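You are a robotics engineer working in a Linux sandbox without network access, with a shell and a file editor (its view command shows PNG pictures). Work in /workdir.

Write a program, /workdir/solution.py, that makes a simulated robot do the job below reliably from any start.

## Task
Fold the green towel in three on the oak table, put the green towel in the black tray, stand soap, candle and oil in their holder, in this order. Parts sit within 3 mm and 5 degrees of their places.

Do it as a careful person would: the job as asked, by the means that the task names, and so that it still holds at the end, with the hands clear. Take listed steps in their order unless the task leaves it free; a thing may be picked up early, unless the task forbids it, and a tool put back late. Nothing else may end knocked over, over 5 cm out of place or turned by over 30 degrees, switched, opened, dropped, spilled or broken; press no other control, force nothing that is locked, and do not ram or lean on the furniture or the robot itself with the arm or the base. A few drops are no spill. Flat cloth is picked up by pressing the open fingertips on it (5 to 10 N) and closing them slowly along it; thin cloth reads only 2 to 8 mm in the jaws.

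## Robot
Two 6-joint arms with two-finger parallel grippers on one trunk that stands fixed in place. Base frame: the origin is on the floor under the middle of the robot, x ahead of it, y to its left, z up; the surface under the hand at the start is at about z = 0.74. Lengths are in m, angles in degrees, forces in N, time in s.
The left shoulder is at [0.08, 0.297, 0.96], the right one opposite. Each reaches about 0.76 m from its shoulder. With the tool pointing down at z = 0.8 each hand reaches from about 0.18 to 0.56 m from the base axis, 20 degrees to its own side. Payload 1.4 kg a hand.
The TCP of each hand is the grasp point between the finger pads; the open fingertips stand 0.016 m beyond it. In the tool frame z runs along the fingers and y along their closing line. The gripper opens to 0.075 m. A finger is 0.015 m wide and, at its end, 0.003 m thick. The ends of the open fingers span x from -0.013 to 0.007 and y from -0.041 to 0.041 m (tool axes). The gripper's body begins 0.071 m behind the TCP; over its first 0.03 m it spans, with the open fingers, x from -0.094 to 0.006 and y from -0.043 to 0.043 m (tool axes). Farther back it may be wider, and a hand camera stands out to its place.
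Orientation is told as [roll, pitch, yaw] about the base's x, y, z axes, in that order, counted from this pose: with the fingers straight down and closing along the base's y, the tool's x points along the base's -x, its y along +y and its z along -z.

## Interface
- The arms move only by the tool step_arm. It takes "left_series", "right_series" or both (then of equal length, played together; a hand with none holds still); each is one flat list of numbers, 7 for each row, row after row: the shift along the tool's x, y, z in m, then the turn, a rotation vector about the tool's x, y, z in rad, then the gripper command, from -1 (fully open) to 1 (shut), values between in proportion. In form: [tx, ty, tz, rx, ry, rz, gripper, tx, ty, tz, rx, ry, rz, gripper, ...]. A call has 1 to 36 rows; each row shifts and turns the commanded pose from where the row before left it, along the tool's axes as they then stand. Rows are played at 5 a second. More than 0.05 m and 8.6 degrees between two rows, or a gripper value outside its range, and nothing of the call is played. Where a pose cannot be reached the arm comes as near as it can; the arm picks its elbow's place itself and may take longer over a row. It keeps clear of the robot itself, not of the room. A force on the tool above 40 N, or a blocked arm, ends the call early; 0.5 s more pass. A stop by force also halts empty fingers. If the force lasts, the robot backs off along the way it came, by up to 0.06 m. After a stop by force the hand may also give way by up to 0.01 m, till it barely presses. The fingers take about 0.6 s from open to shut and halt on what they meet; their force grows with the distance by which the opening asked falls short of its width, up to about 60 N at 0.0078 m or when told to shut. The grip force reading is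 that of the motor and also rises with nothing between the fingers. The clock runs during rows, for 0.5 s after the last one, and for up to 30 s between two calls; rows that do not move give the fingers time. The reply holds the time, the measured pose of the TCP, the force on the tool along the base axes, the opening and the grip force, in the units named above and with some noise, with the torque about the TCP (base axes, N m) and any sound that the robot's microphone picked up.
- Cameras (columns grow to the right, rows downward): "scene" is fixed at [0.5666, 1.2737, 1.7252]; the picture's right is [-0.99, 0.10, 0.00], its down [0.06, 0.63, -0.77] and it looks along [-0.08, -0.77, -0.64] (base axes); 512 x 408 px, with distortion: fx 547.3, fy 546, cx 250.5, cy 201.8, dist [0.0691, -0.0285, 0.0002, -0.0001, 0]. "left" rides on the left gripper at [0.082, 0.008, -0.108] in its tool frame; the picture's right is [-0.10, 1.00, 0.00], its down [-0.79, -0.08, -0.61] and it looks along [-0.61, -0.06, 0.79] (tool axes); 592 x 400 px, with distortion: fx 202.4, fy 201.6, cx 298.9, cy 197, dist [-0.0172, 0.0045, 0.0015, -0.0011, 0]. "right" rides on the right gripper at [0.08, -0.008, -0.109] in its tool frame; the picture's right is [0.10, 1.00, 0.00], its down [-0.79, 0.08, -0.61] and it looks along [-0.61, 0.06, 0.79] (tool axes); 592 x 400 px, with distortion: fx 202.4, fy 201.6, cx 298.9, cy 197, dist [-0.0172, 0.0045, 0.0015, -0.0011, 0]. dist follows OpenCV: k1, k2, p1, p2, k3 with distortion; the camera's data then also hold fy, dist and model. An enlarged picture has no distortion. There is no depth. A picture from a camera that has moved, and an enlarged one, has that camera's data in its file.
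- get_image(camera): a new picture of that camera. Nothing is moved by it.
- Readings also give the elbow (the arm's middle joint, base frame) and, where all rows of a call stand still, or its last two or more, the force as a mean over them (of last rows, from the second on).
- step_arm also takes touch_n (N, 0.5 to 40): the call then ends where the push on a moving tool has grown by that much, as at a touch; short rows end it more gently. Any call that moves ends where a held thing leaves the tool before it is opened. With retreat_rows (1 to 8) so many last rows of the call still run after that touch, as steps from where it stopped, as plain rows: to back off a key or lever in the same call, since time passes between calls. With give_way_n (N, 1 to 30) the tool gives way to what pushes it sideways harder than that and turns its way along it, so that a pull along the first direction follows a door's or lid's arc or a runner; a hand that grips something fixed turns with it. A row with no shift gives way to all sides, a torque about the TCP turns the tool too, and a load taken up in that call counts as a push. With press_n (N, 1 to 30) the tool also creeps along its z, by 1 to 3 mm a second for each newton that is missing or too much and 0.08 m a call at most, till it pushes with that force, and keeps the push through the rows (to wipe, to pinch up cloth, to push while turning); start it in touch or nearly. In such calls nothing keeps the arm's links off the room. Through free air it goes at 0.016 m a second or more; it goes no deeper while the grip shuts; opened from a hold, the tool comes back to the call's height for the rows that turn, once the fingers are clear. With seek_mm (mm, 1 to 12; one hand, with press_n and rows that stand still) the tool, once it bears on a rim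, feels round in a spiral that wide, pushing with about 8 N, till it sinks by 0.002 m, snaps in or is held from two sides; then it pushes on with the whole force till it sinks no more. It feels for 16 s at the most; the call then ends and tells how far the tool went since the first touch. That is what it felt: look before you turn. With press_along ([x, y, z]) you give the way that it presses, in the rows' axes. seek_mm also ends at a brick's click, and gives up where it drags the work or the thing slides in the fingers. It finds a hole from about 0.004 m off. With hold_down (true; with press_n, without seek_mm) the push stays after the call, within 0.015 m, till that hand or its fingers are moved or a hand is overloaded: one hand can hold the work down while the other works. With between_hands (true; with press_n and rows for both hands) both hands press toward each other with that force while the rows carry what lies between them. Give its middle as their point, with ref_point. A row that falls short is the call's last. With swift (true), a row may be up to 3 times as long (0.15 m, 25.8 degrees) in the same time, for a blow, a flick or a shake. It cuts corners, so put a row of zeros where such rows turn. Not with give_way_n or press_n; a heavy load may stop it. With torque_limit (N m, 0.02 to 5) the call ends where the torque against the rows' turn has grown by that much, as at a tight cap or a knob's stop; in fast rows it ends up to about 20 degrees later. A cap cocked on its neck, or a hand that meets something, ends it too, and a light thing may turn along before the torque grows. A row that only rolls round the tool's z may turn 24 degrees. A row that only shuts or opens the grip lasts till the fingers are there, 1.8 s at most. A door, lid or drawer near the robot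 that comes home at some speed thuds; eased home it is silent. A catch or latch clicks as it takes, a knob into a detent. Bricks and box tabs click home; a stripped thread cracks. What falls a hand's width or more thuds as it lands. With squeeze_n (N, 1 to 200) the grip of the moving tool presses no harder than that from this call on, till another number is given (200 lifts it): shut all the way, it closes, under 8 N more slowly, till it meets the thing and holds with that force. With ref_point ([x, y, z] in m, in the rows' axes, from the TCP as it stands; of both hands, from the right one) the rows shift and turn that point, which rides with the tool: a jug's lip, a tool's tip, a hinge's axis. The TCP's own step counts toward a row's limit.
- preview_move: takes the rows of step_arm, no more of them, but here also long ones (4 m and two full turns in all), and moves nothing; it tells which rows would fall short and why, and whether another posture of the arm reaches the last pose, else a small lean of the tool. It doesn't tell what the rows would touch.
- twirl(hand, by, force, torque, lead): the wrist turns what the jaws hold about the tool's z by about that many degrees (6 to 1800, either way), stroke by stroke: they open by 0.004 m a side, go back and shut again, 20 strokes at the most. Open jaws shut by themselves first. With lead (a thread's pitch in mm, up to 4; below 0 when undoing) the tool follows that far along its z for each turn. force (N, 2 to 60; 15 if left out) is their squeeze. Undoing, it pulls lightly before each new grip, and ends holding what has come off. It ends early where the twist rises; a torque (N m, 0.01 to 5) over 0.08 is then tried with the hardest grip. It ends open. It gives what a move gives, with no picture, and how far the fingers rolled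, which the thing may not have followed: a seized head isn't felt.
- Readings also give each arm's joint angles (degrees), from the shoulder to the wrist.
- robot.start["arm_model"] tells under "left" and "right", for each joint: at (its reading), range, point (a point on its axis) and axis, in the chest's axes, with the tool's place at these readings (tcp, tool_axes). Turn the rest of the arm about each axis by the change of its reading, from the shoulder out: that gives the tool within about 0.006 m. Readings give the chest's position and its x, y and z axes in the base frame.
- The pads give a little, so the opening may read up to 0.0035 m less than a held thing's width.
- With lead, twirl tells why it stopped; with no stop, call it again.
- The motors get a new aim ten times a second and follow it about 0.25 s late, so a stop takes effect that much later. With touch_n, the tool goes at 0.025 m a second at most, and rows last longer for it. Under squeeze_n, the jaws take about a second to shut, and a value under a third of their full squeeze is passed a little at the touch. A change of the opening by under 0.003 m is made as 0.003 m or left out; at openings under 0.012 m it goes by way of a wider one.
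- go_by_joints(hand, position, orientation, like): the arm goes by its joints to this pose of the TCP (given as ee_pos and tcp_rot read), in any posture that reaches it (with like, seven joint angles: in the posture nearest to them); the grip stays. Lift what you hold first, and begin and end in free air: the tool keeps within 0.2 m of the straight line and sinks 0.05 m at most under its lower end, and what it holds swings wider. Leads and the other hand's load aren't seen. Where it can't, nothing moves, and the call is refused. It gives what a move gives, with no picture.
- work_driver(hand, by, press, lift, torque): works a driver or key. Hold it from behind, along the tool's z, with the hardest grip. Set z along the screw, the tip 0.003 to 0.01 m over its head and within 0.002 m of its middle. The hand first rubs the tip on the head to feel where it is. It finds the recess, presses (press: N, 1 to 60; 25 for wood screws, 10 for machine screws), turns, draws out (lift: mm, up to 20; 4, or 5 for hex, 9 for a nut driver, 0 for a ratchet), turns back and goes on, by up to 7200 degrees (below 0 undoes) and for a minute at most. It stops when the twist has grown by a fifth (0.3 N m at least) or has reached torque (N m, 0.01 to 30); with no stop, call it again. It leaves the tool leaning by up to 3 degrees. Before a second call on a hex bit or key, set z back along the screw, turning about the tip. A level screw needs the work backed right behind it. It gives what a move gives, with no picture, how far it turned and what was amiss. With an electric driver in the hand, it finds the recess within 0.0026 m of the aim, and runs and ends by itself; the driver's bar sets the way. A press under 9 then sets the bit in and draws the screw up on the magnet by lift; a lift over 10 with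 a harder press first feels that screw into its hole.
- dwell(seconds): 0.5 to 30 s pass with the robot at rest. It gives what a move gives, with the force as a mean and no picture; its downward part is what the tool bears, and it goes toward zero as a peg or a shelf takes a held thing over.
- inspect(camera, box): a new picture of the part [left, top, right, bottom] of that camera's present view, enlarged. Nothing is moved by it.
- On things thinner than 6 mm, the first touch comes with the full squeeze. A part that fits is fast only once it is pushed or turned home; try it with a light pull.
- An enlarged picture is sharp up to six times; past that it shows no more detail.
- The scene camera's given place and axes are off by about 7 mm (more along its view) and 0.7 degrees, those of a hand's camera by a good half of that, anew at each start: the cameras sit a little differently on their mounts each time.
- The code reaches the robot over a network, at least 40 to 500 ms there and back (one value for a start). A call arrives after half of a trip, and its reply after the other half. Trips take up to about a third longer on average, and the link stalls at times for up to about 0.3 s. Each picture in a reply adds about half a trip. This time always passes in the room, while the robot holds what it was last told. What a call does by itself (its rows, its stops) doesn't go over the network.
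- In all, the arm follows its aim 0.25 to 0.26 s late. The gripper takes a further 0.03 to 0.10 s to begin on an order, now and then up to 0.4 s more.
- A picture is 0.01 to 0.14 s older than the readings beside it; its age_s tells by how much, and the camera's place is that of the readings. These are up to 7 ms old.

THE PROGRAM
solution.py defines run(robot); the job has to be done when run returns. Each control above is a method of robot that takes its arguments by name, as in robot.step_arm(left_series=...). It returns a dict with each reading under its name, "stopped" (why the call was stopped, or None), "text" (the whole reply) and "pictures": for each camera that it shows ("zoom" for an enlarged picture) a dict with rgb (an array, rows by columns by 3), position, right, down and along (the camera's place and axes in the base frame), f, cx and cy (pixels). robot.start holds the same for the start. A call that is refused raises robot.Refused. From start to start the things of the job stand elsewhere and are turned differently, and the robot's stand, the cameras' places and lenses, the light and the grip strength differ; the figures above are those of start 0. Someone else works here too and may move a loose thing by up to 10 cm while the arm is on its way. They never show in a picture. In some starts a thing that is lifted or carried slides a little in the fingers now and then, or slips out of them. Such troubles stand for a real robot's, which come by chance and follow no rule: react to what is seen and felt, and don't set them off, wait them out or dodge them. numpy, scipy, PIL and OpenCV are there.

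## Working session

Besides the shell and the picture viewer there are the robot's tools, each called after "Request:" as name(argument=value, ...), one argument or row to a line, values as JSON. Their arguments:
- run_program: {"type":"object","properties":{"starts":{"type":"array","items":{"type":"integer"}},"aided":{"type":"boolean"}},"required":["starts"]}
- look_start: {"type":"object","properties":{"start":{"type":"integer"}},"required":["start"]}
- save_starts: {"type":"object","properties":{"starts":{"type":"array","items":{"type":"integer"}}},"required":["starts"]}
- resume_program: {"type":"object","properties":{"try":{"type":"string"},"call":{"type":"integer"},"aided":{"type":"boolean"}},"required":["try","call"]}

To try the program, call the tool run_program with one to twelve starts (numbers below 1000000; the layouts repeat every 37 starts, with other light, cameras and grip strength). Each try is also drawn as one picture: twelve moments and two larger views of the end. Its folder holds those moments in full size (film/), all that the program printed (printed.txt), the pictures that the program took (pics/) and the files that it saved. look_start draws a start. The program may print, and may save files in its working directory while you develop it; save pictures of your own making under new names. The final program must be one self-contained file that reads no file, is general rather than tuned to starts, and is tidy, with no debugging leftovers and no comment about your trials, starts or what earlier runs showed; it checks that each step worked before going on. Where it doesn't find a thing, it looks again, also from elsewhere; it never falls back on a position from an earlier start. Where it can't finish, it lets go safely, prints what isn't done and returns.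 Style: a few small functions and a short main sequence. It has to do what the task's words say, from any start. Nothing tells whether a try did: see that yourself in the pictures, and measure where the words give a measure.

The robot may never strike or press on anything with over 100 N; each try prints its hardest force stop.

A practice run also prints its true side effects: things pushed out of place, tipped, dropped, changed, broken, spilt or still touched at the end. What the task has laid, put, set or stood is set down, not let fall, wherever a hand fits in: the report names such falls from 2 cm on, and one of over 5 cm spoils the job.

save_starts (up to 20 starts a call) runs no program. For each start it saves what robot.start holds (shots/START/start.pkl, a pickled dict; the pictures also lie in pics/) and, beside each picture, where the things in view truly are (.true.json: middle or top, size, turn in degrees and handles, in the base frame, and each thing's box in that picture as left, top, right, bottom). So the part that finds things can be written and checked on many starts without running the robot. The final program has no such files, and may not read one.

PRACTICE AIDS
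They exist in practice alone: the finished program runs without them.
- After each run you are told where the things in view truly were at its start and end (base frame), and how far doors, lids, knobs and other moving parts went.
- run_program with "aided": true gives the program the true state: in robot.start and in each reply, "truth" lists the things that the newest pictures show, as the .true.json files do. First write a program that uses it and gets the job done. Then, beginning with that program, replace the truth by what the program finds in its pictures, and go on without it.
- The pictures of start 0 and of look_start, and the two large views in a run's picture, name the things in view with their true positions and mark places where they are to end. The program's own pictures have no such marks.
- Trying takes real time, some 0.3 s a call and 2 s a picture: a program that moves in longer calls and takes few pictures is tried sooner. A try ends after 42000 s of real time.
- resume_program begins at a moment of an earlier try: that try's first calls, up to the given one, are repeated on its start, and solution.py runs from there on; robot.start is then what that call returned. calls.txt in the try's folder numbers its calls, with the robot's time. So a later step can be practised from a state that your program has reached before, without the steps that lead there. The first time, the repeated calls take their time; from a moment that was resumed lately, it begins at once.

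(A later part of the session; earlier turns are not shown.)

```bash
cd /workdir; cat dev/p5_towel.py dev/p6_lane.py
```

```text
# ---------------------------------------------------------------- seeing cloth

WIDTH = 0.295
GRAIN = 0.002
Tip = namedtuple("Tip", "point inward bluntness")


def disc(radius):
    line = np.arange(-int(radius), int(radius) + 1)
    return (np.hypot(*np.meshgrid(line, line)) <= radius).astype(np.uint8)


def edge_frame(left, right):
    """The upright pose midway between two points whose y points to the left one."""
    return upright((left + right) / 2, azimuth(left - right) - np.pi / 2)


def hidden_by_arms(cell, view):
    image = view.hidden.astype(np.uint8)
    for arm in cell.arms:
        balls = arm.balls(arm.T)[:10 if arm is view.source else None]
        for ball in balls[apply(inverse(view.T), balls[:, :3])[:, 2] > 0.1]:
            middle = np.clip(view.pixels(ball[:3]), -1e4, 1e4).astype(int).tolist()
            cv2.circle(image, middle, int(ball[3] * view.scale(ball[:3])), 1, -1)
    return image


class Plan:
    """The towel seen from above: the part of the table that is covered by it in every view that shows that part."""

    def __init__(self, cell, views, middle, half=0.4):
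        self.views, self.T = views, pose(at(middle, TABLE + 0.004))
        self.grid = plan_grid(self.T, half, GRAIN)
        green, cream, bare = np.zeros((3, *self.grid.shape[:2]), bool)
        for view in views:
            pixels = view.pixels(self.grid)
            shown = view.shows(pixels, 1) & (sample(hidden_by_arms(cell, view), pixels) < 0.5)
            is_green, is_cream = (sample(view.mask(colour), pixels) > 0.5 for colour in ("towel", "hem"))
            green, cream = green | shown & is_green, cream | shown & is_cream
            bare |= shown & ~is_green & ~is_cream
        self.unseen = ~(green | cream | bare)
        green &= outside(cell.table.T, TABLE_SIZE, self.grid) < 0.005
        cream &= (outside(cell.holder.T, HOLDER_SIZE, self.grid) > 0.005) & (cv2.dilate(green.astype(np.uint8), disc(11)) > 0)
        cloth = cv2.morphologyEx(((green | cream) & ~bare).astype(np.uint8), cv2.MORPH_CLOSE, disc(2))
        loops = cv2.findContours(cv2.morphologyEx(cloth, cv2.MORPH_OPEN, disc(1)), cv2.RETR_EXTERNAL, cv2.CHAIN_APPROX_NONE)[0]
        self.loop = max(loops, key=cv2.contourArea)[:, 0] if loops else np.zeros((1, 2), np.int32)
        self.mask = cv2.fillPoly(0 * cloth, [self.loop], 1) > 0
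        self.area = self.mask.sum() * GRAIN ** 2
        self.outline = self.grid[tuple(self.loop.T[::-1])]

    def cell_of(self, point):
        return (np.asarray(point) - self.grid[0, 0])[..., :2] / GRAIN

    @cached_property
    def tips(self):
        """The points of the outline that stick out, the sharpest first."""
        kernel, places = disc(0.03 / GRAIN), tuple(self.loop.T[::-1])
        offsets = np.meshgrid(*[np.arange(len(kernel)) - len(kernel) // 2] * 2)
        share, dx, dy = (cv2.filter2D((self.mask | self.unseen).astype(np.float32), -1, kernel * weight / kernel.sum())[places]
                         for weight in (1, *offsets))
        tips = []
        for i in np.argsort(share):
            if share[i] < 0.4 and all(norm(self.outline[i] - tip.point) > 0.04 for tip in tips):
                tips.append(Tip(self.outline[i], unit([dx[i], dy[i], 0]), float(share[i])))
        return tips

    def corner_near(self, point, inward, within):
        """The tip that best fits a place and a direction into the cloth; None if there is none."""
        tips = [tip for tip in self.tips if norm((tip.point - point)[:2]) < within and tip.inward @ unit(inward) > 0.4]
        return min(tips, key=lambda tip: norm((tip.point - point)[:2]) / within + 4 * tip.bluntness, default=None)

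    def edge_near(self, place):
        """The longest straight piece of outline, from left to right, about where a pose is whose x leads into the cloth."""
        knots = cv2.approxPolyDP(self.loop, 1.5, True)[:, 0]
        knots = [int(np.argmin(np.abs(self.loop - knot).sum(1))) for knot in knots]
        choices = [(0.0, None)]
        for i, j in permutations(knots, 2):
            piece = np.roll(self.outline, -i, 0)[:(j - i) % len(self.outline) + 1][::-1]
            frame, length = edge_frame(piece[0], piece[-1]), norm(piece[0] - piece[-1])
            local = apply(inverse(frame), piece)
            if frame[:3, 0] @ place[:3, 0] > 0.75 and length < WIDTH + 0.03 and np.ptp(local[:, 0]) < 0.018:
                choices.append((length - 1.5 * np.ptp(local[:, 0]) - max(norm((frame - place)[:2, 3]) - 0.08, 0), piece))
        return max(choices, key=lambda entry: entry[0])[1]

    @cached_property
    def box(self):
        """Pose and size of the smallest rectangle round the towel, its long side along x."""
        middle, size, angle = cv2.minAreaRect(self.outline[:, :2].astype(np.float32))
        return upright(at(middle, TABLE), rad(angle + 90 * (size[0] < size[1]))), np.array([max(size), min(size)])


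def towel_plan(cell, middle=None, half=0.3):
    """Look at the towel from two sides; without a place to look at, search the table for it first."""
    park(*(arm for arm in cell.arms if not holds_cloth(arm)))
    scene = cell.scene.look()
    if middle is None:
        plan = Plan(cell, [scene], cell.table.T[:3, 3], 0.7)
        if plan.area < 0.005:
            raise Failed("the towel is not to be seen")
        middle = plan.box[0][:3, 3]
    close = cell.scene.zoom(scene, at(middle, TABLE) + ring(half, 0))
    return Plan(cell, [close, look_down(cell.right if middle[1] < 0.2 else cell.left, middle)], middle, half)


# ---------------------------------------------------------------- handling cloth

def yaw_of(T):
    """How far a tool is turned about its own axis, counted as if it pointed straight down."""
    axis = np.cross(T[:3, 2], -UP)
    return azimuth(-turn(unit(axis) * np.arccos(np.clip(-T[2, 2], -1, 1))) @ T[:3, 0])


def tipped_apart(poses):
    """The poses of both hands, tipped away from each other about their fingertips till the arms are clear."""
    for angle in rad(range(0, 45, 2)):
        tipped = {arm: pose(apply(T, TIP * UP), turn([-arm.side * angle, 0, 0]) @ T[:3, :3]) @ pose(-TIP * UP)
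                  for arm, T in poses.items()}
        tipped = {arm: T if arm.slack(T) > 3 else poses[arm] for arm, T in tipped.items()}
        if gap_between(tipped) > ELBOW_ROOM:
            return tipped
    return poses


def stations_along(arm, route, yaw):
    """Poses that lead the fingertips through some points while the hand turns to a yaw and leans as it must."""
    route = [arm.tip] + list(route)
    points = np.vstack([np.linspace(a, b, 7)[1:] for a, b in zip(route, route[1:])])
    start = wrap(yaw_of(arm.T) - arm.bearing(arm.tip))
    end = start if yaw is None else wrap(yaw - arm.bearing(points[-1]))
    twists = np.clip(np.interp(np.arange(len(points)), [-1, min(11, len(points) - 1)], [start, end]), -1.85, 1.85)
    poses = [arm.leaning(point, arm.bearing(point) + twist) for point, twist in zip(points, twists)]
    if any(T is None for T in poses):
        raise Failed(f"the {arm.name} hand cannot reach along its way")
    return poses


def carry(routes, yaws=None, step=0.035, rest=0):
    """Lead the fingertips of one hand, or of both in step, through lists of points."""
    paths = {arm: stations_along(arm, route, (yaws or {}).get(arm)) for arm, route in routes.items()}
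    if len(paths) == 2:
        pairs = [tipped_apart(dict(zip(paths, poses))) for poses in zip(*paths.values())]
        paths = {arm: [pair[arm] for pair in pairs] for arm in paths}
    move(paths, step=step, rest=rest)


def pinch_pose(cell, arm, point, yaw, leeway, lean=0):
    """A pose with both fingertips level on a point, turned and leaning about as asked; None if there is none."""
    obstacles, choices = cell.obstacles(), []
    for twist, flip, tilt in product(range(-leeway, leeway + 1, 15), (0, np.pi), range(-32, 37, 4)):
        T = pose(point, tool(yaw + flip + rad(twist), rad(tilt))) @ pose([0.003 - np.clip(tilt, -8, 8) / 1200, 0, -TIP])
        choices.append((abs(tilt - lean) + abs(twist) / 2 + 2 * abs(joints_for(arm.shoulder, T)[0][5]), T))
    return next((T for _, T in sorted(choices, key=lambda entry: entry[0]) if arm.allows(T)
                 and arm.allows(shifted(T, 0.04 * UP), 4) and clearance(T, 0.056, obstacles) > 0.008), None)


def holds_cloth(arm):
    return arm.opening == 0 and arm.width > 0.001


def pinch(poses, opening, force=7):
    """Press the open fingertips on the cloth and close them slowly along it; returns whether cloth comes up."""
    for arm in poses:
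        arm.opening = opening
    move({arm: [shifted(T, 0.025 * UP), shifted(T, 0.007 * UP)] for arm, T in poses.items()}, step=0.015, rest=1)
    press(poses, force, [opening] * 5 + list(np.linspace(opening, 0, 10)[1:]) + [0, 0])
    play({arm: [(shifted(arm.read, rise * UP), 0) for rise in (0, 0.008, 0.016, 0.02, 0.02)] for arm in poses})
    return all(holds_cloth(arm) for arm in poses)


def let_go(*arms):
    set_jaws(arms, 0.05, 6)
    move({arm: [shifted(arm.T, 0.02 * UP), arm.raised(arm.T, CLEAR)] for arm in arms})


def pinch_tip(cell, arm, tip, leeway, lean=0):
    """Look closely at a tip of the towel and pinch it, with the fingers on either side of its middle line."""
    def aim(inset):
        T = pinch_pose(cell, arm, tip.point + inset * tip.inward, azimuth(tip.inward), leeway, lean)
        if T is None:
            raise Failed("a corner of the towel is out of reach")
        return T

    for attempt, (inset, opening) in enumerate(((0.032, 0.046), (0.037, 0.051), (0.043, 0.056))):
        arm.opening, above = opening, arm.raised(aim(inset), TABLE + 0.05)
        move({arm: [above] if attempt else way_to(arm, above)}, rest=1)
        plan = Plan(cell, [arm.look()], tip.point, 0.1); show_plan(cell, plan, 'close', [tip.point]) #D
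        tip = plan.corner_near(tip.point, tip.inward, 0.04) or tip
        T = aim(inset); ok = pinch({arm: T}, opening); log('PINCH', arm.name[0], attempt, round(1000 * arm.width, 1), 'tilt', round(np.degrees(np.arccos(-T[2, 2]))), 'twist', round(np.degrees(wrap(yaw_of(T) - azimuth(tip.inward), np.pi)))) #D
        if ok:
            return
        set_jaws([arm], opening)
    raise Failed("the towel cannot be pinched")


# ---------------------------------------------------------------- opening the towel

HANG = np.array([0.43, 0.0, 1.48])
LOW_END = 0.93


def level_pose(arm, point, toward):
    """The pose with the TCP at a point and the fingers toward an azimuth, as nearly level as the arm allows."""
    poses = (pose(point, tool(toward, tilt)) for tilt in rad(range(90, 40, -2)))
    return next((T for T in poses if arm.slack(T) > 8 and lowest_point(T) > TABLE + 0.1), None)


def hanging_cloth(cell, views, top):
    """The points of the space under a hand that lie by green in at least two views, and far from it in none."""
    line = np.arange(-0.14, 0.141, 0.004)
    space = np.stack(np.meshgrid(top[0] + line, top[1] + line, np.arange(LOW_END - 0.08, top[2] - 0.1, 0.004), indexing="ij"), -1)
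    votes = np.zeros(space.shape[:3])
    for view in views:
        pixels = view.pixels(space.reshape(len(line), -1, 3))
        shown = hidden_by_arms(cell, view) == 0
        green = cv2.morphologyEx((view.mask("towel") & shown).astype(np.uint8), cv2.MORPH_OPEN, disc(1))
        near = cv2.dilate(green, disc(0.008 * view.scale(at(top, LOW_END)) + 0.5)) > 0
        votes += sample(np.where(near, 1, -10 * shown), pixels).reshape(votes.shape)
    labels, count = ndimage.label(votes > 1.5, np.ones((3, 3, 3)))
    return space[labels == np.argmax(np.bincount(labels.ravel())[1:]) + 1] if count else np.array([top - 0.35 * UP])


def lowest_tip(cell, arm, top):
    """Look at the hanging towel from several sides; returns its lowest tip and the points that it fills."""
    views = []
    for toward in rad([-30, -55, -80]) * arm.side:
        move({arm: arm.arc(level_pose(arm, at(top, LOW_END + 0.03) - 0.18 * heading(toward), toward))}, rest=1)
        views.append(arm.look())
    points = hanging_cloth(cell, views + [cell.scene.look()], top)
    lowest = points[np.argmin(points[:, 2])]
    tip = at(points[(points[:, 2] < lowest[2] + 0.01) & (np.linalg.norm(points - lowest, axis=1) < 0.04)].mean(0), lowest[2])
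    return tip, points


def take_lowest(cell, holder):
    """Take the lowest tip of the towel that hangs from one hand with the other; returns the span between them."""
    arm = holder.other
    arm.opening = WIDEST
    tip, points = lowest_tip(cell, arm, holder.tip)
    while tip[2] > LOW_END + 0.04:
        if holder.tip[2] < LOW_END + 0.27:
            raise Failed("no tip of the towel hangs down")
        carry({holder: [holder.tip - min(tip[2] - LOW_END, holder.tip[2] - LOW_END - 0.25) * UP]}, rest=3)
        tip, points = lowest_tip(cell, arm, holder.tip)
    near = points[np.linalg.norm(points - tip, axis=1) < 0.06]
    grip = at(near[near[:, 2] < tip[2] + 0.025].mean(0), tip[2] + 0.03)
    bulk = unit(at(points[points[:, 2] < tip[2] + 0.1].mean(0) - tip, 0))
    toward = max(arm.bearing(tip) + rad(np.arange(-45, 21, 5)) * arm.side, key=lambda toward: (
        abs(heading(toward + np.pi / 2) @ bulk) + 0.5 * heading(toward) @ bulk + level_pose(arm, grip, toward)[2, 2]))
    ahead = heading(toward)
    move({arm: arm.arc(level_pose(arm, grip - 0.11 * ahead - 0.045 * UP, toward))})
    move({arm: [level_pose(arm, grip + by, toward) for by in (-0.04 * UP, -0.02 * UP, 0)]}, step=0.02)
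    settle(arm, level_pose(arm, grip, toward), 0.003)
    handshot(arm, 'jaws') #D
    set_jaws([arm], 0, 6)
    return norm(arm.T[:3, 3] - holder.tip)


def hand_over(cell, holder, span):
    """Raise the lower hand level with the upper one, which then lets go, and take its place."""
    arm = holder.other
    ways = [0.43 * span * np.array([0, arm.side * np.sin(angle), -np.cos(angle)]) for angle in rad([30, 65, 100])]
    middles = np.linspace((arm.tip + holder.tip) / 2, HANG - 0.06 * UP, 4)[1:]
    carry({arm: middles + ways, holder: middles - ways}, {a: a.bearing(HANG) - a.side * rad(100) for a in cell.arms})
    set_jaws([holder], WIDEST)
    carry({holder: [holder.tip - 0.1 * heading(holder.bearing(holder.tip)) + [0, 0.08 * holder.side, 0]]})
    park(holder)
    carry({arm: [HANG]}, {arm: arm.bearing(HANG)}, rest=5)


# ---------------------------------------------------------------- where to fold

PANEL = 0.165


def patch(lane, near, far, right=-WIDTH / 2, left=WIDTH / 2):
    """Pose and size of a rectangle in a lane."""
    return lane @ pose([(near + far) / 2, (left + right) / 2, 0]), (far - near, left - right)


def in_the_way(lane, points):
    return outside(*patch(lane, -0.15, 0.32, -0.5, WIDTH / 2 + 0.11), points) < 0


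def lane_cost(cell, lane):
    """How poorly a lane suits: for want of room or reach, or for the items that stand in it."""
    place, size = patch(lane, -0.04, 0.22)
    corners = apply(place, rectangle(size))
    rim = -outside(cell.table.T, TABLE_SIZE, corners).max()
    if rim < 0.02 or corners[:, 0].min() < 0.275:
        return np.inf
    room = [outside(place, size, thing.skin).min() for thing in (cell.tray, cell.holder)]
    reach = max(norm((apply(lane, [0.2, arm.side * 0.125, 0]) - arm.shoulder)[:2]) for arm in cell.arms)
    items, yaw = sum(in_the_way(lane, cell.things[name].middle) for name in ITEMS), azimuth(lane[:3, 0])
    wants = np.maximum(0, [0.06 - rim, 0.3 - corners[:, 0].min(), 0.05 - room[0], 0.07 - room[1], reach - 0.52]) / 0.02
    return (wants ** 2) @ [1.5, 0.7, 2, 1.5, 0.2] + 0.5 * items + 4 * abs(yaw) + 12 * yaw ** 2


def choose_lane(cell):
    """Where to fold: the middle of the near side of the folded towel, with x pointing away from the robot."""
    lanes = [upright([x, y, 0], rad(yaw)) for x, y, yaw in product(
        np.arange(0.28, 0.5, 0.01), np.arange(-0.36, 0.25, 0.01), range(-40, 41, 5))]
    return min(lanes, key=lambda lane: lane_cost(cell, lane))
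```

```bash
cd /workdir; cat dev/p7_fold.py dev/dbg.py dev/x10.py dev/x9.py
```

```text
# ---------------------------------------------------------------- folding

PEG_DEPTH, PEG_OPENING = 0.033, 0.046
TRAILING = [(0.08, 0.14), (0.04, 0.32), (-0.03, 0.48)], [(-0.03, 0.44), (0.02, 0.39), (0.25, 0.16), (0.28, 0.11), (0.2, 0.09), (0.16, 0.035)]
BACK = [(0.1, 0.32), (0.12, 0.5)], [(0.12, 0.46), (0.17, 0.41), (0.29, 0.3), (0.2, 0.2), (0.07, 0.06), (0.03, 0.03), (0.01, 0.012)]
RAISING = [(0.08, 0.16), (0.14, 0.32), (0.21, 0.48)]
FIRST_LAYER = [(0.21, 0.46), (0.13, 0.425), (0.08, 0.39), (-0.01, 0.32)]
UPPER_LAYERS = [(-0.067, 0.27), (0.052, 0.26), (0.152, 0.19), (0.222, 0.11), (0.172, 0.12), (0.11, 0.09), (0.07, 0.06)]


def lift_heap(cell):
    """Pinch the sharpest tip of the towel and hang the towel from it; returns the arm that holds it."""
    plan = towel_plan(cell)
    park(*cell.arms)
    choices = [(tip.bluntness + 0.5 * (1 + T[2, 2]) + 0.05 * arm.side, arm, tip) for arm in cell.arms for tip in plan.tips
               for T in [pinch_pose(cell, arm, tip.point + 0.032 * tip.inward, azimuth(tip.inward), 90)] if T is not None]
    if not choices:
        raise Failed("the towel is out of reach")
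    _, arm, tip = min(choices, key=lambda entry: entry[0])
    show_plan(cell, plan, 'heap', [tip.point]) #D
    pinch_tip(cell, arm, tip, 90)
    middle = plan.box[0][:3, 3]
    route = [arm.tip + 0.06 * UP, at(0.8 * middle + 0.2 * HANG, 1.0), at(0.6 * middle + 0.4 * HANG, 1.28), HANG]
    carry({arm: route}, {arm: arm.bearing(HANG)}, rest=4)
    return arm


def take_diagonal(cell, holder):
    """Pass the towel from hand to hand till they hold opposite corners; returns the span between them."""
    for twist in rad([50, -50, 25, -25, 70, -70, 0, 0]):
        span, arm = take_lowest(cell, holder), holder.other
        log('SPAN', arm.name[0], round(span, 3), round(1000 * arm.width, 1), grips(cell)) #D
        if not holds_cloth(holder):
            raise Failed("the towel slipped out of the hand")
        if not holds_cloth(arm):
            set_jaws([arm], WIDEST)
            move({arm: [shifted(arm.T, -0.08 * arm.T[:3, 2])]})
            carry({holder: [holder.tip]}, {holder: holder.bearing(HANG) + twist}, rest=10)
        elif span > 0.47:
            return span
        else:
            hand_over(cell, holder, span)
            holder = arm
    raise Failed("no opposite corners of the towel were caught")


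def lay_flaps(cell, span):
    """Lay the towel down by its diagonal, so that the corners which hang from it trail toward the robot."""
    left, right = cell.arms
    yaw = azimuth(cell.lane[:3, 0])
    across = (span - 0.005) * heading(yaw / 2 - rad(82))
    way = apply(cell.lane, [[u, 0.14, z] for u, z in ((-0.04, 1.1), (-0.04, 1.0), (0.05, 0.88), (0.12, 0.81), (0.17, 0.76))])
    carry({left: [(left.tip + way[0]) / 2 + [0, 0.03, 0], way[0]], right: [(right.tip + way[0] + across) / 2, way[0] + across]},
          {left: yaw - rad(90), right: yaw + rad(70)}, rest=1)
    carry({left: way, right: np.maximum(way + 0.99 * across, [0, -1, 0.78])}, step=0.025)
    let_go(right)


def peg_poses(cell, points):
    """Poses that close both hands across the line between two points, leaning apart till the arms are clear."""
    yaw, obstacles = azimuth(edge_frame(*points)[:3, 0]), cell.obstacles()
    for tilt in rad(range(8, 41, 4)):
        poses = {}
        for twist, (arm, point) in product((0, 10, -10, 20, -20, 30), zip(cell.arms, points)):
            T = pose(point, tool(yaw - arm.side * rad(90 - twist), tilt)) @ pose([-0.004, 0, -TIP])
            if arm not in poses and arm.reaches(T, 5) and clearance(T, 0.056, obstacles) > 0.008:
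                poses[arm] = T
        if len(poses) == 2 and gap_between(poses) > ELBOW_ROOM + 0.005:
            return poses
    raise Failed("the towel's edge is out of reach")


def take_edge(cell, edge, insets):
    """Pinch a straight edge so far from its left and right end; returns the hands' poses in the edge's frame."""
    frame = edge_frame(edge[0], edge[-1])
    along = apply(inverse(frame), edge)[:, 1]
    spots = [edge[np.argmin(np.abs(along - y))] for y in (along[0] - insets[0], along[-1] + insets[1])]
    poses = peg_poses(cell, [spot + PEG_DEPTH * frame[:3, 0] for spot in spots])
    park(*cell.arms)
    for arm in cell.arms:
        arm.opening = PEG_OPENING
        travel({arm: shifted(poses[arm], 0.04 * UP)})
    ok = pinch(poses, PEG_OPENING); log('PEG', [round(1000 * a.width, 1) for a in cell.arms], round(norm(spots[0] - spots[1]), 3), 'tilt', round(np.degrees(np.arccos(-poses[arm][2, 2]))), 'twist', [round(np.degrees(yaw_of(poses[a]) - azimuth(frame[:3, 0])) + 90 * a.side) for a in cell.arms], grips(cell)) #D
    if not ok:
        let_go(*cell.arms)
        return None
    bar = edge_frame(*(apply(poses[arm], TIP * UP) for arm in cell.arms))
    return {arm: shifted(inverse(bar) @ T, [0, arm.side * 0.003, 0]) for arm, T in poses.items()}


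def lead_edge(cell, holds, lane, way, step=0.025, rest=0):
    """Carry the edge between the hands along a lane, through pairs of distance and height."""
    def pitched(frame, pitch):
        return {arm: frame @ pose(0, turn([0, -pitch, 0])) @ hold for arm, hold in holds.items()}

    def least_pitch(frame):
        slacks = [min(6, *(arm.slack(T) for arm, T in pitched(frame, pitch).items())) for pitch in pitches]
        return pitches[np.argmax(slacks)]

    frames = [edge_frame(cell.left.tip, cell.right.tip)] + [lane @ pose([u, 0, TABLE + h]) for u, h in way]
    frames = [blend(a, b, share) for a, b in zip(frames, frames[1:]) for share in np.linspace(0, 1, 7)[1:]]
    pitches = rad(np.arange(0, 100, 2))
    stations = [pitched(frame, least_pitch(frame)) for frame in frames]
    move({arm: [poses[arm] for poses in stations] for arm in holds}, step=step, rest=rest)
    if not all(holds_cloth(arm) for arm in holds):
        raise Failed("the towel's edge slipped out of the fingers")


def seen_edge(cell, place, tag=None, least=0.17):
    """Look for a straight edge of the towel at a place; returns its points from left to right, and its length."""
    plan = towel_plan(cell, apply(place, [0.04, 0, 0]))
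    edge = plan.edge_near(place); show_plan(cell, plan, tag, [] if edge is None else edge[[0, -1]]) #D
    if edge is None or norm(edge[0] - edge[-1]) < least:
        raise Failed("no edge of the towel lies open")
    log('EDGE', tag, (1000 * apply(inverse(cell.lane), edge[[0, -1]])[:, :2]).round().astype(int).tolist(), round(norm(edge[0] - edge[-1]), 3)) #D
    return edge, norm(edge[0] - edge[-1])


def trail_out(cell, holds, aside, ways):
    """Hang the towel from the edge in the hands, and lay it down so that the other edge lies flat near the robot."""
    lane = cell.lane @ pose([0, aside, 0])
    lead_edge(cell, holds, lane, ways[0], 0.035, rest=4)
    corners(cell, 'hang1', apply(cell.lane, [0, 0, 1.0]), 0.4); log('HANG', in_lane(cell)) #D
    lead_edge(cell, holds, lane, ways[1])
    let_go(*cell.arms)


def lay_first_layer(cell, holds):
    """Lay the lower third of the hanging towel down; returns the lane that fits it, or None if it lies badly."""
    lead_edge(cell, holds, cell.lane, RAISING, 0.035, rest=4)
    corners(cell, 'hang2', apply(cell.lane, [0.2, 0, 1.0]), 0.4); log('HANG', in_lane(cell)) #D
    lead_edge(cell, holds, cell.lane, FIRST_LAYER, rest=1)
    middle = apply(cell.lane, [PANEL, 0, TABLE])
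    plan = Plan(cell, [cell.scene.zoom(cell.scene.look(), middle + ring(0.25, 0))], middle, 0.27)
    edge = plan.edge_near(cell.lane @ upright([PANEL, 0, 0], np.pi))
    show_plan(cell, plan, 'first', [] if edge is None else edge[[0, -1]]); log('FIRST', in_lane(cell)) #D
    if edge is None:
        return None
    lane = edge_frame(at(edge[-1], 0), at(edge[0], 0)) @ pose([-PANEL, 0, 0])
    log('EDGE first', (1000 * apply(inverse(cell.lane), edge[[0, -1]])[:, :2]).round().astype(int).tolist(), round(norm(edge[0] - edge[-1]), 3)) #D
    fits = abs(norm(edge[0] - edge[-1]) - WIDTH) < 0.025 and norm(turn_between(lane, cell.lane)) < 0.3
    return lane if fits and norm((lane - cell.lane)[:3, 3]) < 0.07 else None


def folded_towel(cell, middle):
    """Pose of the towel, if it lies folded in three."""
    plan = towel_plan(cell, middle, 0.25)
    T, size = plan.box
    show_plan(cell, plan, 'pack'); log('PACK', size.round(3), round(plan.area / size.prod(), 2), pack_truth(cell)) #D
    if not (abs(size[0] - WIDTH) < 0.04 and abs(size[1] - PANEL) < 0.045 and plan.area > 0.82 * size.prod()):
        raise Failed("the towel does not lie folded in three")
    return T


def peg_second(cell, place):
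    """With the left hand on one corner, pinch the other end of the short edge with the right."""
    arm = cell.right
    edge, length = seen_edge(cell, place, 'flaps', 0.1)
    frame = edge_frame(edge[0], edge[-1])
    T = pinch_pose(cell, arm, edge[-1] + frame[:3, :3] @ [PEG_DEPTH, 0.025, 0], azimuth(frame[:3, 1]), 15, 8)
    if T is None:
        raise Failed("a corner of the towel is out of reach")
    arm.opening = PEG_OPENING
    travel({arm: shifted(T, 0.04 * UP)})
    ok = pinch({arm: T}, PEG_OPENING); log('PEG B', round(1000 * arm.width, 1), grips(cell)) #D
    if not ok:
        set_jaws([arm], 0.05)
        return None
    yaws = {a: -a.side * rad(80) for a in cell.arms}
    carry({a: [apply(cell.lane, [0.08, a.side * 0.105, TABLE + 0.14])] for a in cell.arms}, yaws)
    span = tauten(cell) - 0.006
    return {a: pose([0, a.side * span / 2, 0], tool(-a.side * rad(90), rad(12))) @ pose(-TIP * UP) for a in cell.arms}


def fold_towel(cell, variant):
    """Fold the towel in three by laying it down to and fro; returns its pose."""
    lay_flaps(cell, take_diagonal(cell, lift_heap(cell)))
    place, tag = cell.lane @ upright([0.08, 0.05, 0], rad(-48)), 'flaps'
    if variant == 'Q':
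        save_state(cell, tag) #D
        holds = peg_second(cell, place) or peg_second(cell, place)
        if holds is None:
            raise Failed("no second corner")
        trail_out(cell, holds, 0, BACK)
        place, tag = cell.lane, 'open'
    else:
        let_go(cell.left)
    for _ in range(5):
        save_state(cell, tag) #D
        edge, length = seen_edge(cell, place, tag)
        whole = tag != 'flaps' and length > WIDTH - 0.02
        insets = np.array([0.025 if whole else max(0.05, length - 0.21), 0.025])
        holds = take_edge(cell, edge, insets)
        if holds is None:
            continue
        lane = lay_first_layer(cell, holds) if whole else None
        if lane is not None:
            cell.extra.update(holds={a.name: T for a, T in holds.items()}, lane=lane); save_state(cell, 'first') #D
            lead_edge(cell, holds, lane, UPPER_LAYERS)
            corners(cell, 'last', apply(lane, [0.08, 0, TABLE]), 0.25) #D
            let_go(*cell.arms)
            return folded_towel(cell, apply(lane, [PANEL / 2, 0, 0]))
        trail_out(cell, holds, (length - WIDTH - insets[0] + insets[1]) / 2, TRAILING)
        place, tag = cell.lane, 'open'
    raise Failed("the towel does not lie down straight")


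def lay_in_tray(cell, T):
    """Pinch the folded towel in its middle and set it down along the tray."""
    arm = cell.right
    grip = pinch_pose(cell, arm, at(T[:3, 3], TABLE + 0.014), azimuth(T[:3, 1]), 0)
    if grip is None:
        raise Failed("the folded towel is out of reach")
    arm.opening = 0.07
    travel({arm: arm.raised(grip, TABLE + 0.05)})
    pinch({arm: grip}, 0.07, 9)
    log('MID', round(1000 * arm.width, 1)) #D
    carry({arm: [at(arm.tip, TABLE + 0.08)]}); corners(cell, 'up1', arm.tip, 0.2) #D
    carry({arm: [at(arm.tip, TABLE + 0.19)]}, step=0.02); corners(cell, 'up2', arm.tip - 0.1 * UP, 0.2) #D
    goal = cell.tray.T[:3, 3]
    yaw = arm.bearing(goal) + wrap(azimuth(cell.tray.T[:3, 1]) - arm.bearing(goal), np.pi)
    carry({arm: [at((arm.tip + goal) / 2, TABLE + 0.2), at(goal, TABLE + 0.19)]}, {arm: yaw}, step=0.025, rest=3)
    corners(cell, 'over', arm.tip - 0.1 * UP, 0.25) #D
    carry({arm: [at(goal, TABLE + 0.1)]}, step=0.015); corners(cell, 'down', goal, 0.25) #D
    carry({arm: [at(goal, TABLE + 0.025)]}, step=0.015)
    set_jaws([arm], 0.07)
    move({arm: [shifted(arm.T, 0.02 * UP), arm.raised(arm.T, CLEAR)]})
    T = folded_towel(cell, goal)


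def put_down(cell):
    """Lay down in the lane what still hangs from a hand, and open both."""
    lower, upper = sorted(cell.arms, key=lambda arm: (holds_cloth(arm), arm.tip[2]))
    try:
        set_jaws([lower], WIDEST)
        if holds_cloth(upper) and upper.tip[2] > TABLE + 0.06:
            park(lower)
            over = apply(cell.lane, [0.06, -0.03, 0])
            carry({upper: [at(over, np.clip(upper.tip[2], 0.95, 1.3)), at(over, 1.0), at(over, TABLE + 0.06)]})
    finally:
        set_jaws(cell.arms, WIDEST)


# ---- development harness (not part of the final program)
import sys, time, pickle, traceback, os
np.set_printoptions(precision=3, suppress=True, linewidth=220)
NAMES={'table':'oak table','tray':'black tray','holder':'stone holder','soap':'guest soap','candle':'votive candle','oil':'bath oil','towel':'green towel'}
class Spy:
    def __init__(s, robot):
        s.r, s.start, s.Refused, s.n, s.truth, s.t0 = robot, robot.start, robot.Refused, 0, {}, time.time()
        s.note(robot.start)
    def note(s, r):
        for t in r.get('truth', []) or []: s.truth[t['name']] = t
    def __getattr__(s, name):
        def call(**kw):
            t = time.time(); r = getattr(s.r, name)(**kw); s.n += 1; s.note(r)
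            if 'time' in r and 'left_ee_pos' in r:
                arms = [a for a in ('left', 'right') if a + '_series' in kw]
                extra = [l for l in r['text'].split('\n') if 'short' in l or not l.startswith(('left', 'right', 'chest', 'time', 'stopped'))]
                print('  #%d t=%.0f/%.0f' % (s.n, r['time'], time.time() - s.t0), *['%s%d %s w%.1f F%s' % (a[0].upper(), len(kw[a + '_series']) // 7, np.array(r[a + '_ee_pos']), 1000 * r[a + '_grip_width'], np.round(r[a + '_ft_force']).astype(int)) for a in arms],
                      {k: v for k, v in kw.items() if 'series' not in k} or '', (r['stopped'] or '')[:110], extra or '')
            return r
        return call
def log(*a): print(*a)
def save_state(cell, tag):
    d = dict(n=cell.robot.n, read=[a.read[:3, 3] for a in cell.arms], first=cell.scene.first, errors=[c.errors for c in (cell.left, cell.right, cell.scene)], things={k: t.T for k, t in cell.things.items()},
             opening=[a.opening for a in cell.arms], start=cell.robot.start, extra=getattr(cell, 'extra', {}), lane=cell.lane, seated={i.name: T for i, T in cell.seated.items()})
    pickle.dump(d, open('state_%s.pkl' % tag, 'wb')); pickle.dump(d, open('state_%s.%d.pkl' % (tag, cell.robot.n), 'wb')); print('STATE', tag, 'call', cell.robot.n)
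def load_state(robot, tag):
    """Find the saved state that belongs to this resumed moment."""
    import glob
    now = robot.start
    for f in sorted(glob.glob('/workdir/runs/*/state_%s.*pkl' % tag), reverse=True):
        d = pickle.load(open(f, 'rb'))
        if 'read' not in d or max(norm(p - now[a + '_ee_pos']) for p, a in zip(d['read'], ('left', 'right'))) > 0.0006: continue
        print('loaded', f)
        robot.start = d['start']; cell = Cell(robot); robot.n = d['n']
        for c, e in zip((cell.left, cell.right, cell.scene), d['errors']): c.errors = e
        for k, T in d['things'].items(): cell.things[k].T = T
        for a, o in zip(cell.arms, d['opening']): a.take(now); a.opening = o
        cell.extra, cell.lane, cell.seated = d['extra'], d.get('lane'), {cell.things[n]: T for n, T in d.get('seated', {}).items()}
        return cell
def truth(cell, name):
    return cell.robot.truth.get(NAMES[name])
def mine(cell, p):
    """True points in the calibrated frame."""
    return apply(upright(0, cell.scene.errors[6]), p) + getattr(cell, 'extra', {}).get('gauge', 0)
def report_things(cell):
    cell.extra['gauge'] = 0
    cell.extra['gauge'] = at(np.mean([cell.things[n].T[:3, 3] - mine(cell, truth(cell, n)['centre']) for n in ('soap', 'candle')], 0), 0)
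    for n, t in cell.things.items():
        k = truth(cell, n) or (cell.robot.truth.get('guest tray') if n == 'tray' else None)
        if k and t.T is not None:
            print('   ', n, ((t.T[:2, 3] - mine(cell, k.get('centre', k.get('top')))[:2]) * 1000).round(1),
                  round(wrap(np.degrees(azimuth(t.T[:3, 0]) - cell.scene.errors[6]) - k['yaw'] - (90 if n in ('table', 'tray') else 0), 360 if n == 'holder' else 180), 1))
def img8(v): return np.ascontiguousarray((np.clip(v.rgb if hasattr(v, 'rgb') else v, 0, 1) * 255).astype(np.uint8))
SHOT = [0]
def shot(im, tag):
    SHOT[0] += 1; cv2.imwrite('dbg_%02d_%s.png' % (SHOT[0], tag), (im if getattr(im, 'dtype', 0) == np.uint8 else img8(im))[..., ::-1])
def run(robot):
    sys.stdout = open('log.txt', 'w', buffering=1)
    try: experiment(Spy(robot))
    except Exception: traceback.print_exc(file=sys.stdout); print('EXC', file=sys.stderr)
def corners(cell, tag=None, c=None, size=0.36):
    v = cell.scene.look()
    t = truth(cell, 'towel')
    k = mine(cell, np.array(t['own_corners'])) if t else np.zeros((0, 3))
    if tag:
        m = np.array(c)
        z = cell.scene.zoom(v, [m + d for d in ring(size, 0, count=8) * 0.8] + [m + [0, 0, 0.1]]); im = img8(z)
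        for i, p in enumerate(z.pixels(k)): cv2.putText(im, str(i), tuple(np.clip(p, -999, 999).astype(int)), 0, 0.5, (255, 0, 0), 1)
        shot(im, tag)
    return k
def handshot(arm, tag):
    shot(img8(arm.look())[:300, 100:490].copy(), tag)
def show_plan(cell, plan, tag, marks=()):
    """Top view: robot at the bottom, its left on the left."""
    v = plan.views[-1]; im = img8(sample(v.rgb, v.pixels(plan.grid)))
    cv2.drawContours(im, cv2.findContours(plan.mask.astype(np.uint8), cv2.RETR_LIST, cv2.CHAIN_APPROX_NONE)[0], -1, (0, 0, 255), 1)
    px = lambda p: tuple(int(round(a)) for a in plan.cell_of(p))
    for tip in plan.tips: cv2.line(im, px(tip.point), px(tip.point + 0.03 * tip.inward), (0, 255, 255), 1)
    for p in marks: cv2.circle(im, px(p), 7, (255, 255, 255), 1)
    t = truth(cell, 'towel')
    if t:
        for i, p in enumerate(mine(cell, np.array(t['own_corners']))): cv2.circle(im, px(p), 2, (255, 0, 0) if p[2] < 0.76 else (255, 0, 255), -1)
    shot(np.ascontiguousarray(im.transpose(1, 0, 2)[::-1, ::-1]), tag)
def true_pose(cell, thing):
    k = truth(cell, thing.name)
    if k and 'gauge' in cell.extra: return upright(mine(cell, k.get('centre', k.get('top'))), rad(k.get('yaw', 0)) + cell.scene.errors[6])
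def true_error(cell, thing):
    T = true_pose(cell, thing)
    if T is not None: return np.r_[1000 * (thing.middle - T[:3, 3]), wrap(np.degrees(azimuth(thing.T[:3, 0]) - azimuth(T[:3, 0])), 180) * (thing.name in ('soap', 'holder'))].round(1)
def true_in_holder(cell, item):
    H, T = true_pose(cell, cell.holder), true_pose(cell, item)
    if T is not None:
        R = inverse(H) @ T; return item.name, (1000 * (R[:2, 3] - SEATS[item.name])).round(1), round(T[2, 3] - item.size[2] / 2 - TABLE, 4), round(wrap(np.degrees(azimuth(R[:3, 0])), 180), 1)
def show_fit(view, things, tag):
    im = img8(view); im[view.hidden] //= 2
    for t in things:
        loops = [t.outline(view)] + (RIMS if t.name == 'holder' else [])
        for l in loops: cv2.polylines(im, [(np.clip(view.pixels(apply(t.T, l)), -1e4, 1e4) * 16).round().astype(np.int32)], True, (0, 255, 255), 1, cv2.LINE_AA, 4)
    shot(im, tag)
def tauten(cell, n=10):
    L, R = cell.arms; pulls = []; d = unit(at(L.tip - R.tip, 0)); out = []
    for i in range(n):
        r = cell.robot.step_arm(left_series=[*(L.read[:3, :3].T @ d * 0.004), 0, 0, 0, 1] + [0, 0, 0, 0, 0, 0, 1], right_series=[*(R.read[:3, :3].T @ d * -0.004), 0, 0, 0, 1] + [0, 0, 0, 0, 0, 0, 1])
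        L.take(r); R.take(r); pulls.append((np.array(r['right_ft_force']) - r['left_ft_force']) @ d / 2)
        out.append('%.3f:%.1f' % (norm(L.tip - R.tip), pulls[-1]))
        if pulls[-1] > min(pulls) + 3.5: break
    print('tauten', *out)
    return norm(L.tip - R.tip)
def attempt(f, *a):
    try: return f(*a) or True
    except Failed as e: print('FAILED', f.__name__, e, [x.name for x in traceback.extract_tb(e.__traceback__)][1:])
def grips(cell):
    if 'truth' not in cell.robot.start: return ''
    k = corners(cell); out = []
    for a in cell.arms:
        d = np.linalg.norm(k - a.tip, axis=1); out.append('%s:c%d@%d' % (a.name[0], d.argmin(), 1000 * d.min()))
    return ' '.join(out)
def pack_truth(cell):
    t = truth(cell, 'towel')
    if not t: return ''
    k = mine(cell, np.array(t['own_corners'])); lo = k[np.argsort(k[:, 2])[:2]]; e = lo[0] - lo[1]; F = upright(at(lo.mean(0), TABLE), azimuth(e))
    k = apply(inverse(F), k[np.argsort(k[:, 2])]); k[:, 1] = abs(k[:, 1])
    return (1000 * k).round().astype(int).tolist(), t['lies_open'], t['top_z']
def dump(cell, tag, view, thing):
    with open('views.pkl', 'ab') as f:
        pickle.dump(dict(tag=tag, name=thing.name, rgb=(np.clip(view.rgb, 0, 1) * 255).astype(np.uint8), T=view.T, f=view.f, c=view.c, hidden=np.packbits(view.hidden), hand=view.hand, things={k: t.T for k, t in cell.things.items()}, true=true_pose(cell, thing), raw=truth(cell, thing.name)), f)
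def in_lane(cell):
    if 'truth' not in cell.robot.start: return ''
    k = apply(inverse(cell.lane), corners(cell)) - TABLE * UP; k = k[np.argsort(k[:, 2])]
    k = np.vstack([p[np.argsort(-p[:, 1])] for p in (k[:2], k[2:])])
    return (1000 * k).round().astype(int).tolist()
def start_number(robot):
    p = np.array(robot.start['pictures']['scene']['position'])
    return min(range(37), key=lambda n: norm(p - pickle.load(open('/workdir/shots/%d/start.pkl' % n, 'rb'))['pictures']['scene']['position']))
def side_shot(cell, tag, p, size=0.2):
    corners(cell, tag, at(p, TABLE + 0.03), size)
def carry_pack(cell, T):
    arm = cell.right
    grip = pinch_pose(cell, arm, at(T[:3, 3], TABLE + 0.014), azimuth(T[:3, 0]), 0)
    arm.opening = 0.07
    travel({arm: arm.raised(grip, TABLE + 0.05)})
    pinch({arm: grip}, 0.07, 9)
    log('MID', round(1000 * arm.width, 1))
    carry({arm: [at(arm.tip, TABLE + 0.08)]}, step=0.015); corners(cell, 'up1', arm.tip, 0.2)
    carry({arm: [at(arm.tip, TABLE + 0.14)]}, step=0.015); corners(cell, 'up2', arm.tip - 0.1 * UP, 0.2)
    goal = cell.tray.T[:3, 3]
    yaw = arm.bearing(goal) + wrap(azimuth(cell.tray.T[:3, 0]) - arm.bearing(goal), np.pi)
    carry({arm: [at((arm.tip + goal) / 2, TABLE + 0.14), at(goal, TABLE + 0.14)]}, {arm: yaw}, step=0.015, rest=3)
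    corners(cell, 'over', arm.tip - 0.1 * UP, 0.25)
    carry({arm: [at(goal, TABLE + 0.07)]}, step=0.015); corners(cell, 'down', goal, 0.25)
    carry({arm: [at(goal, TABLE + 0.02)]}, step=0.015)
    set_jaws([arm], 0.07, 8)
    move({arm: [shifted(arm.T, 0.02 * UP), arm.raised(arm.T, CLEAR)]})
    park(arm); side_shot(cell, 'side', goal, 0.25)
    folded_towel(cell, goal)
def experiment(robot):
    cell = load_state(robot, 'open')
    edge, length = seen_edge(cell, cell.lane, 'open')
    holds = take_edge(cell, edge, (0.025, 0.025))
    lane = lay_first_layer(cell, holds)
    lead_edge(cell, holds, lane, UPPER_LAYERS[:-1])
    cell.extra.update(holds={a.name: T for a, T in holds.items()}, lane=lane); save_state(cell, 'upper')
    lead_edge(cell, holds, lane, UPPER_LAYERS[-1:], 0.015)
    log('LAST', in_lane(cell))
    let_go(*cell.arms); park(*cell.arms)
    side_shot(cell, 'side', apply(lane, [0.08, 0, 0]))
    T = folded_towel(cell, apply(lane, [PANEL / 2, 0, 0]))
    cell.extra['pack'] = T; save_state(cell, 'pack')
    carry_pack(cell, T)
def experiment(robot):
    cell = Cell(robot); cell.extra = {}
    print('START', start_number(robot)); get_bearings(cell)
    if 'truth' in robot.start: report_things(cell)
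    save_state(cell, 'cal')
    persist(cell, clear_lane, 3); save_state(cell, 'clear')
    def step(cell, again):
        try: T = fold_towel(cell, 'P' if start_number(robot) in (12, 16, 19, 24, 26, 36) else 'Q')
        except Failed:
            put_down(cell); raise
        cell.extra['pack'] = T; save_state(cell, 'pack')
        attempt(lay_in_tray, cell, T)
    attempt(persist, cell, step, 2)
    park(*cell.arms)
```

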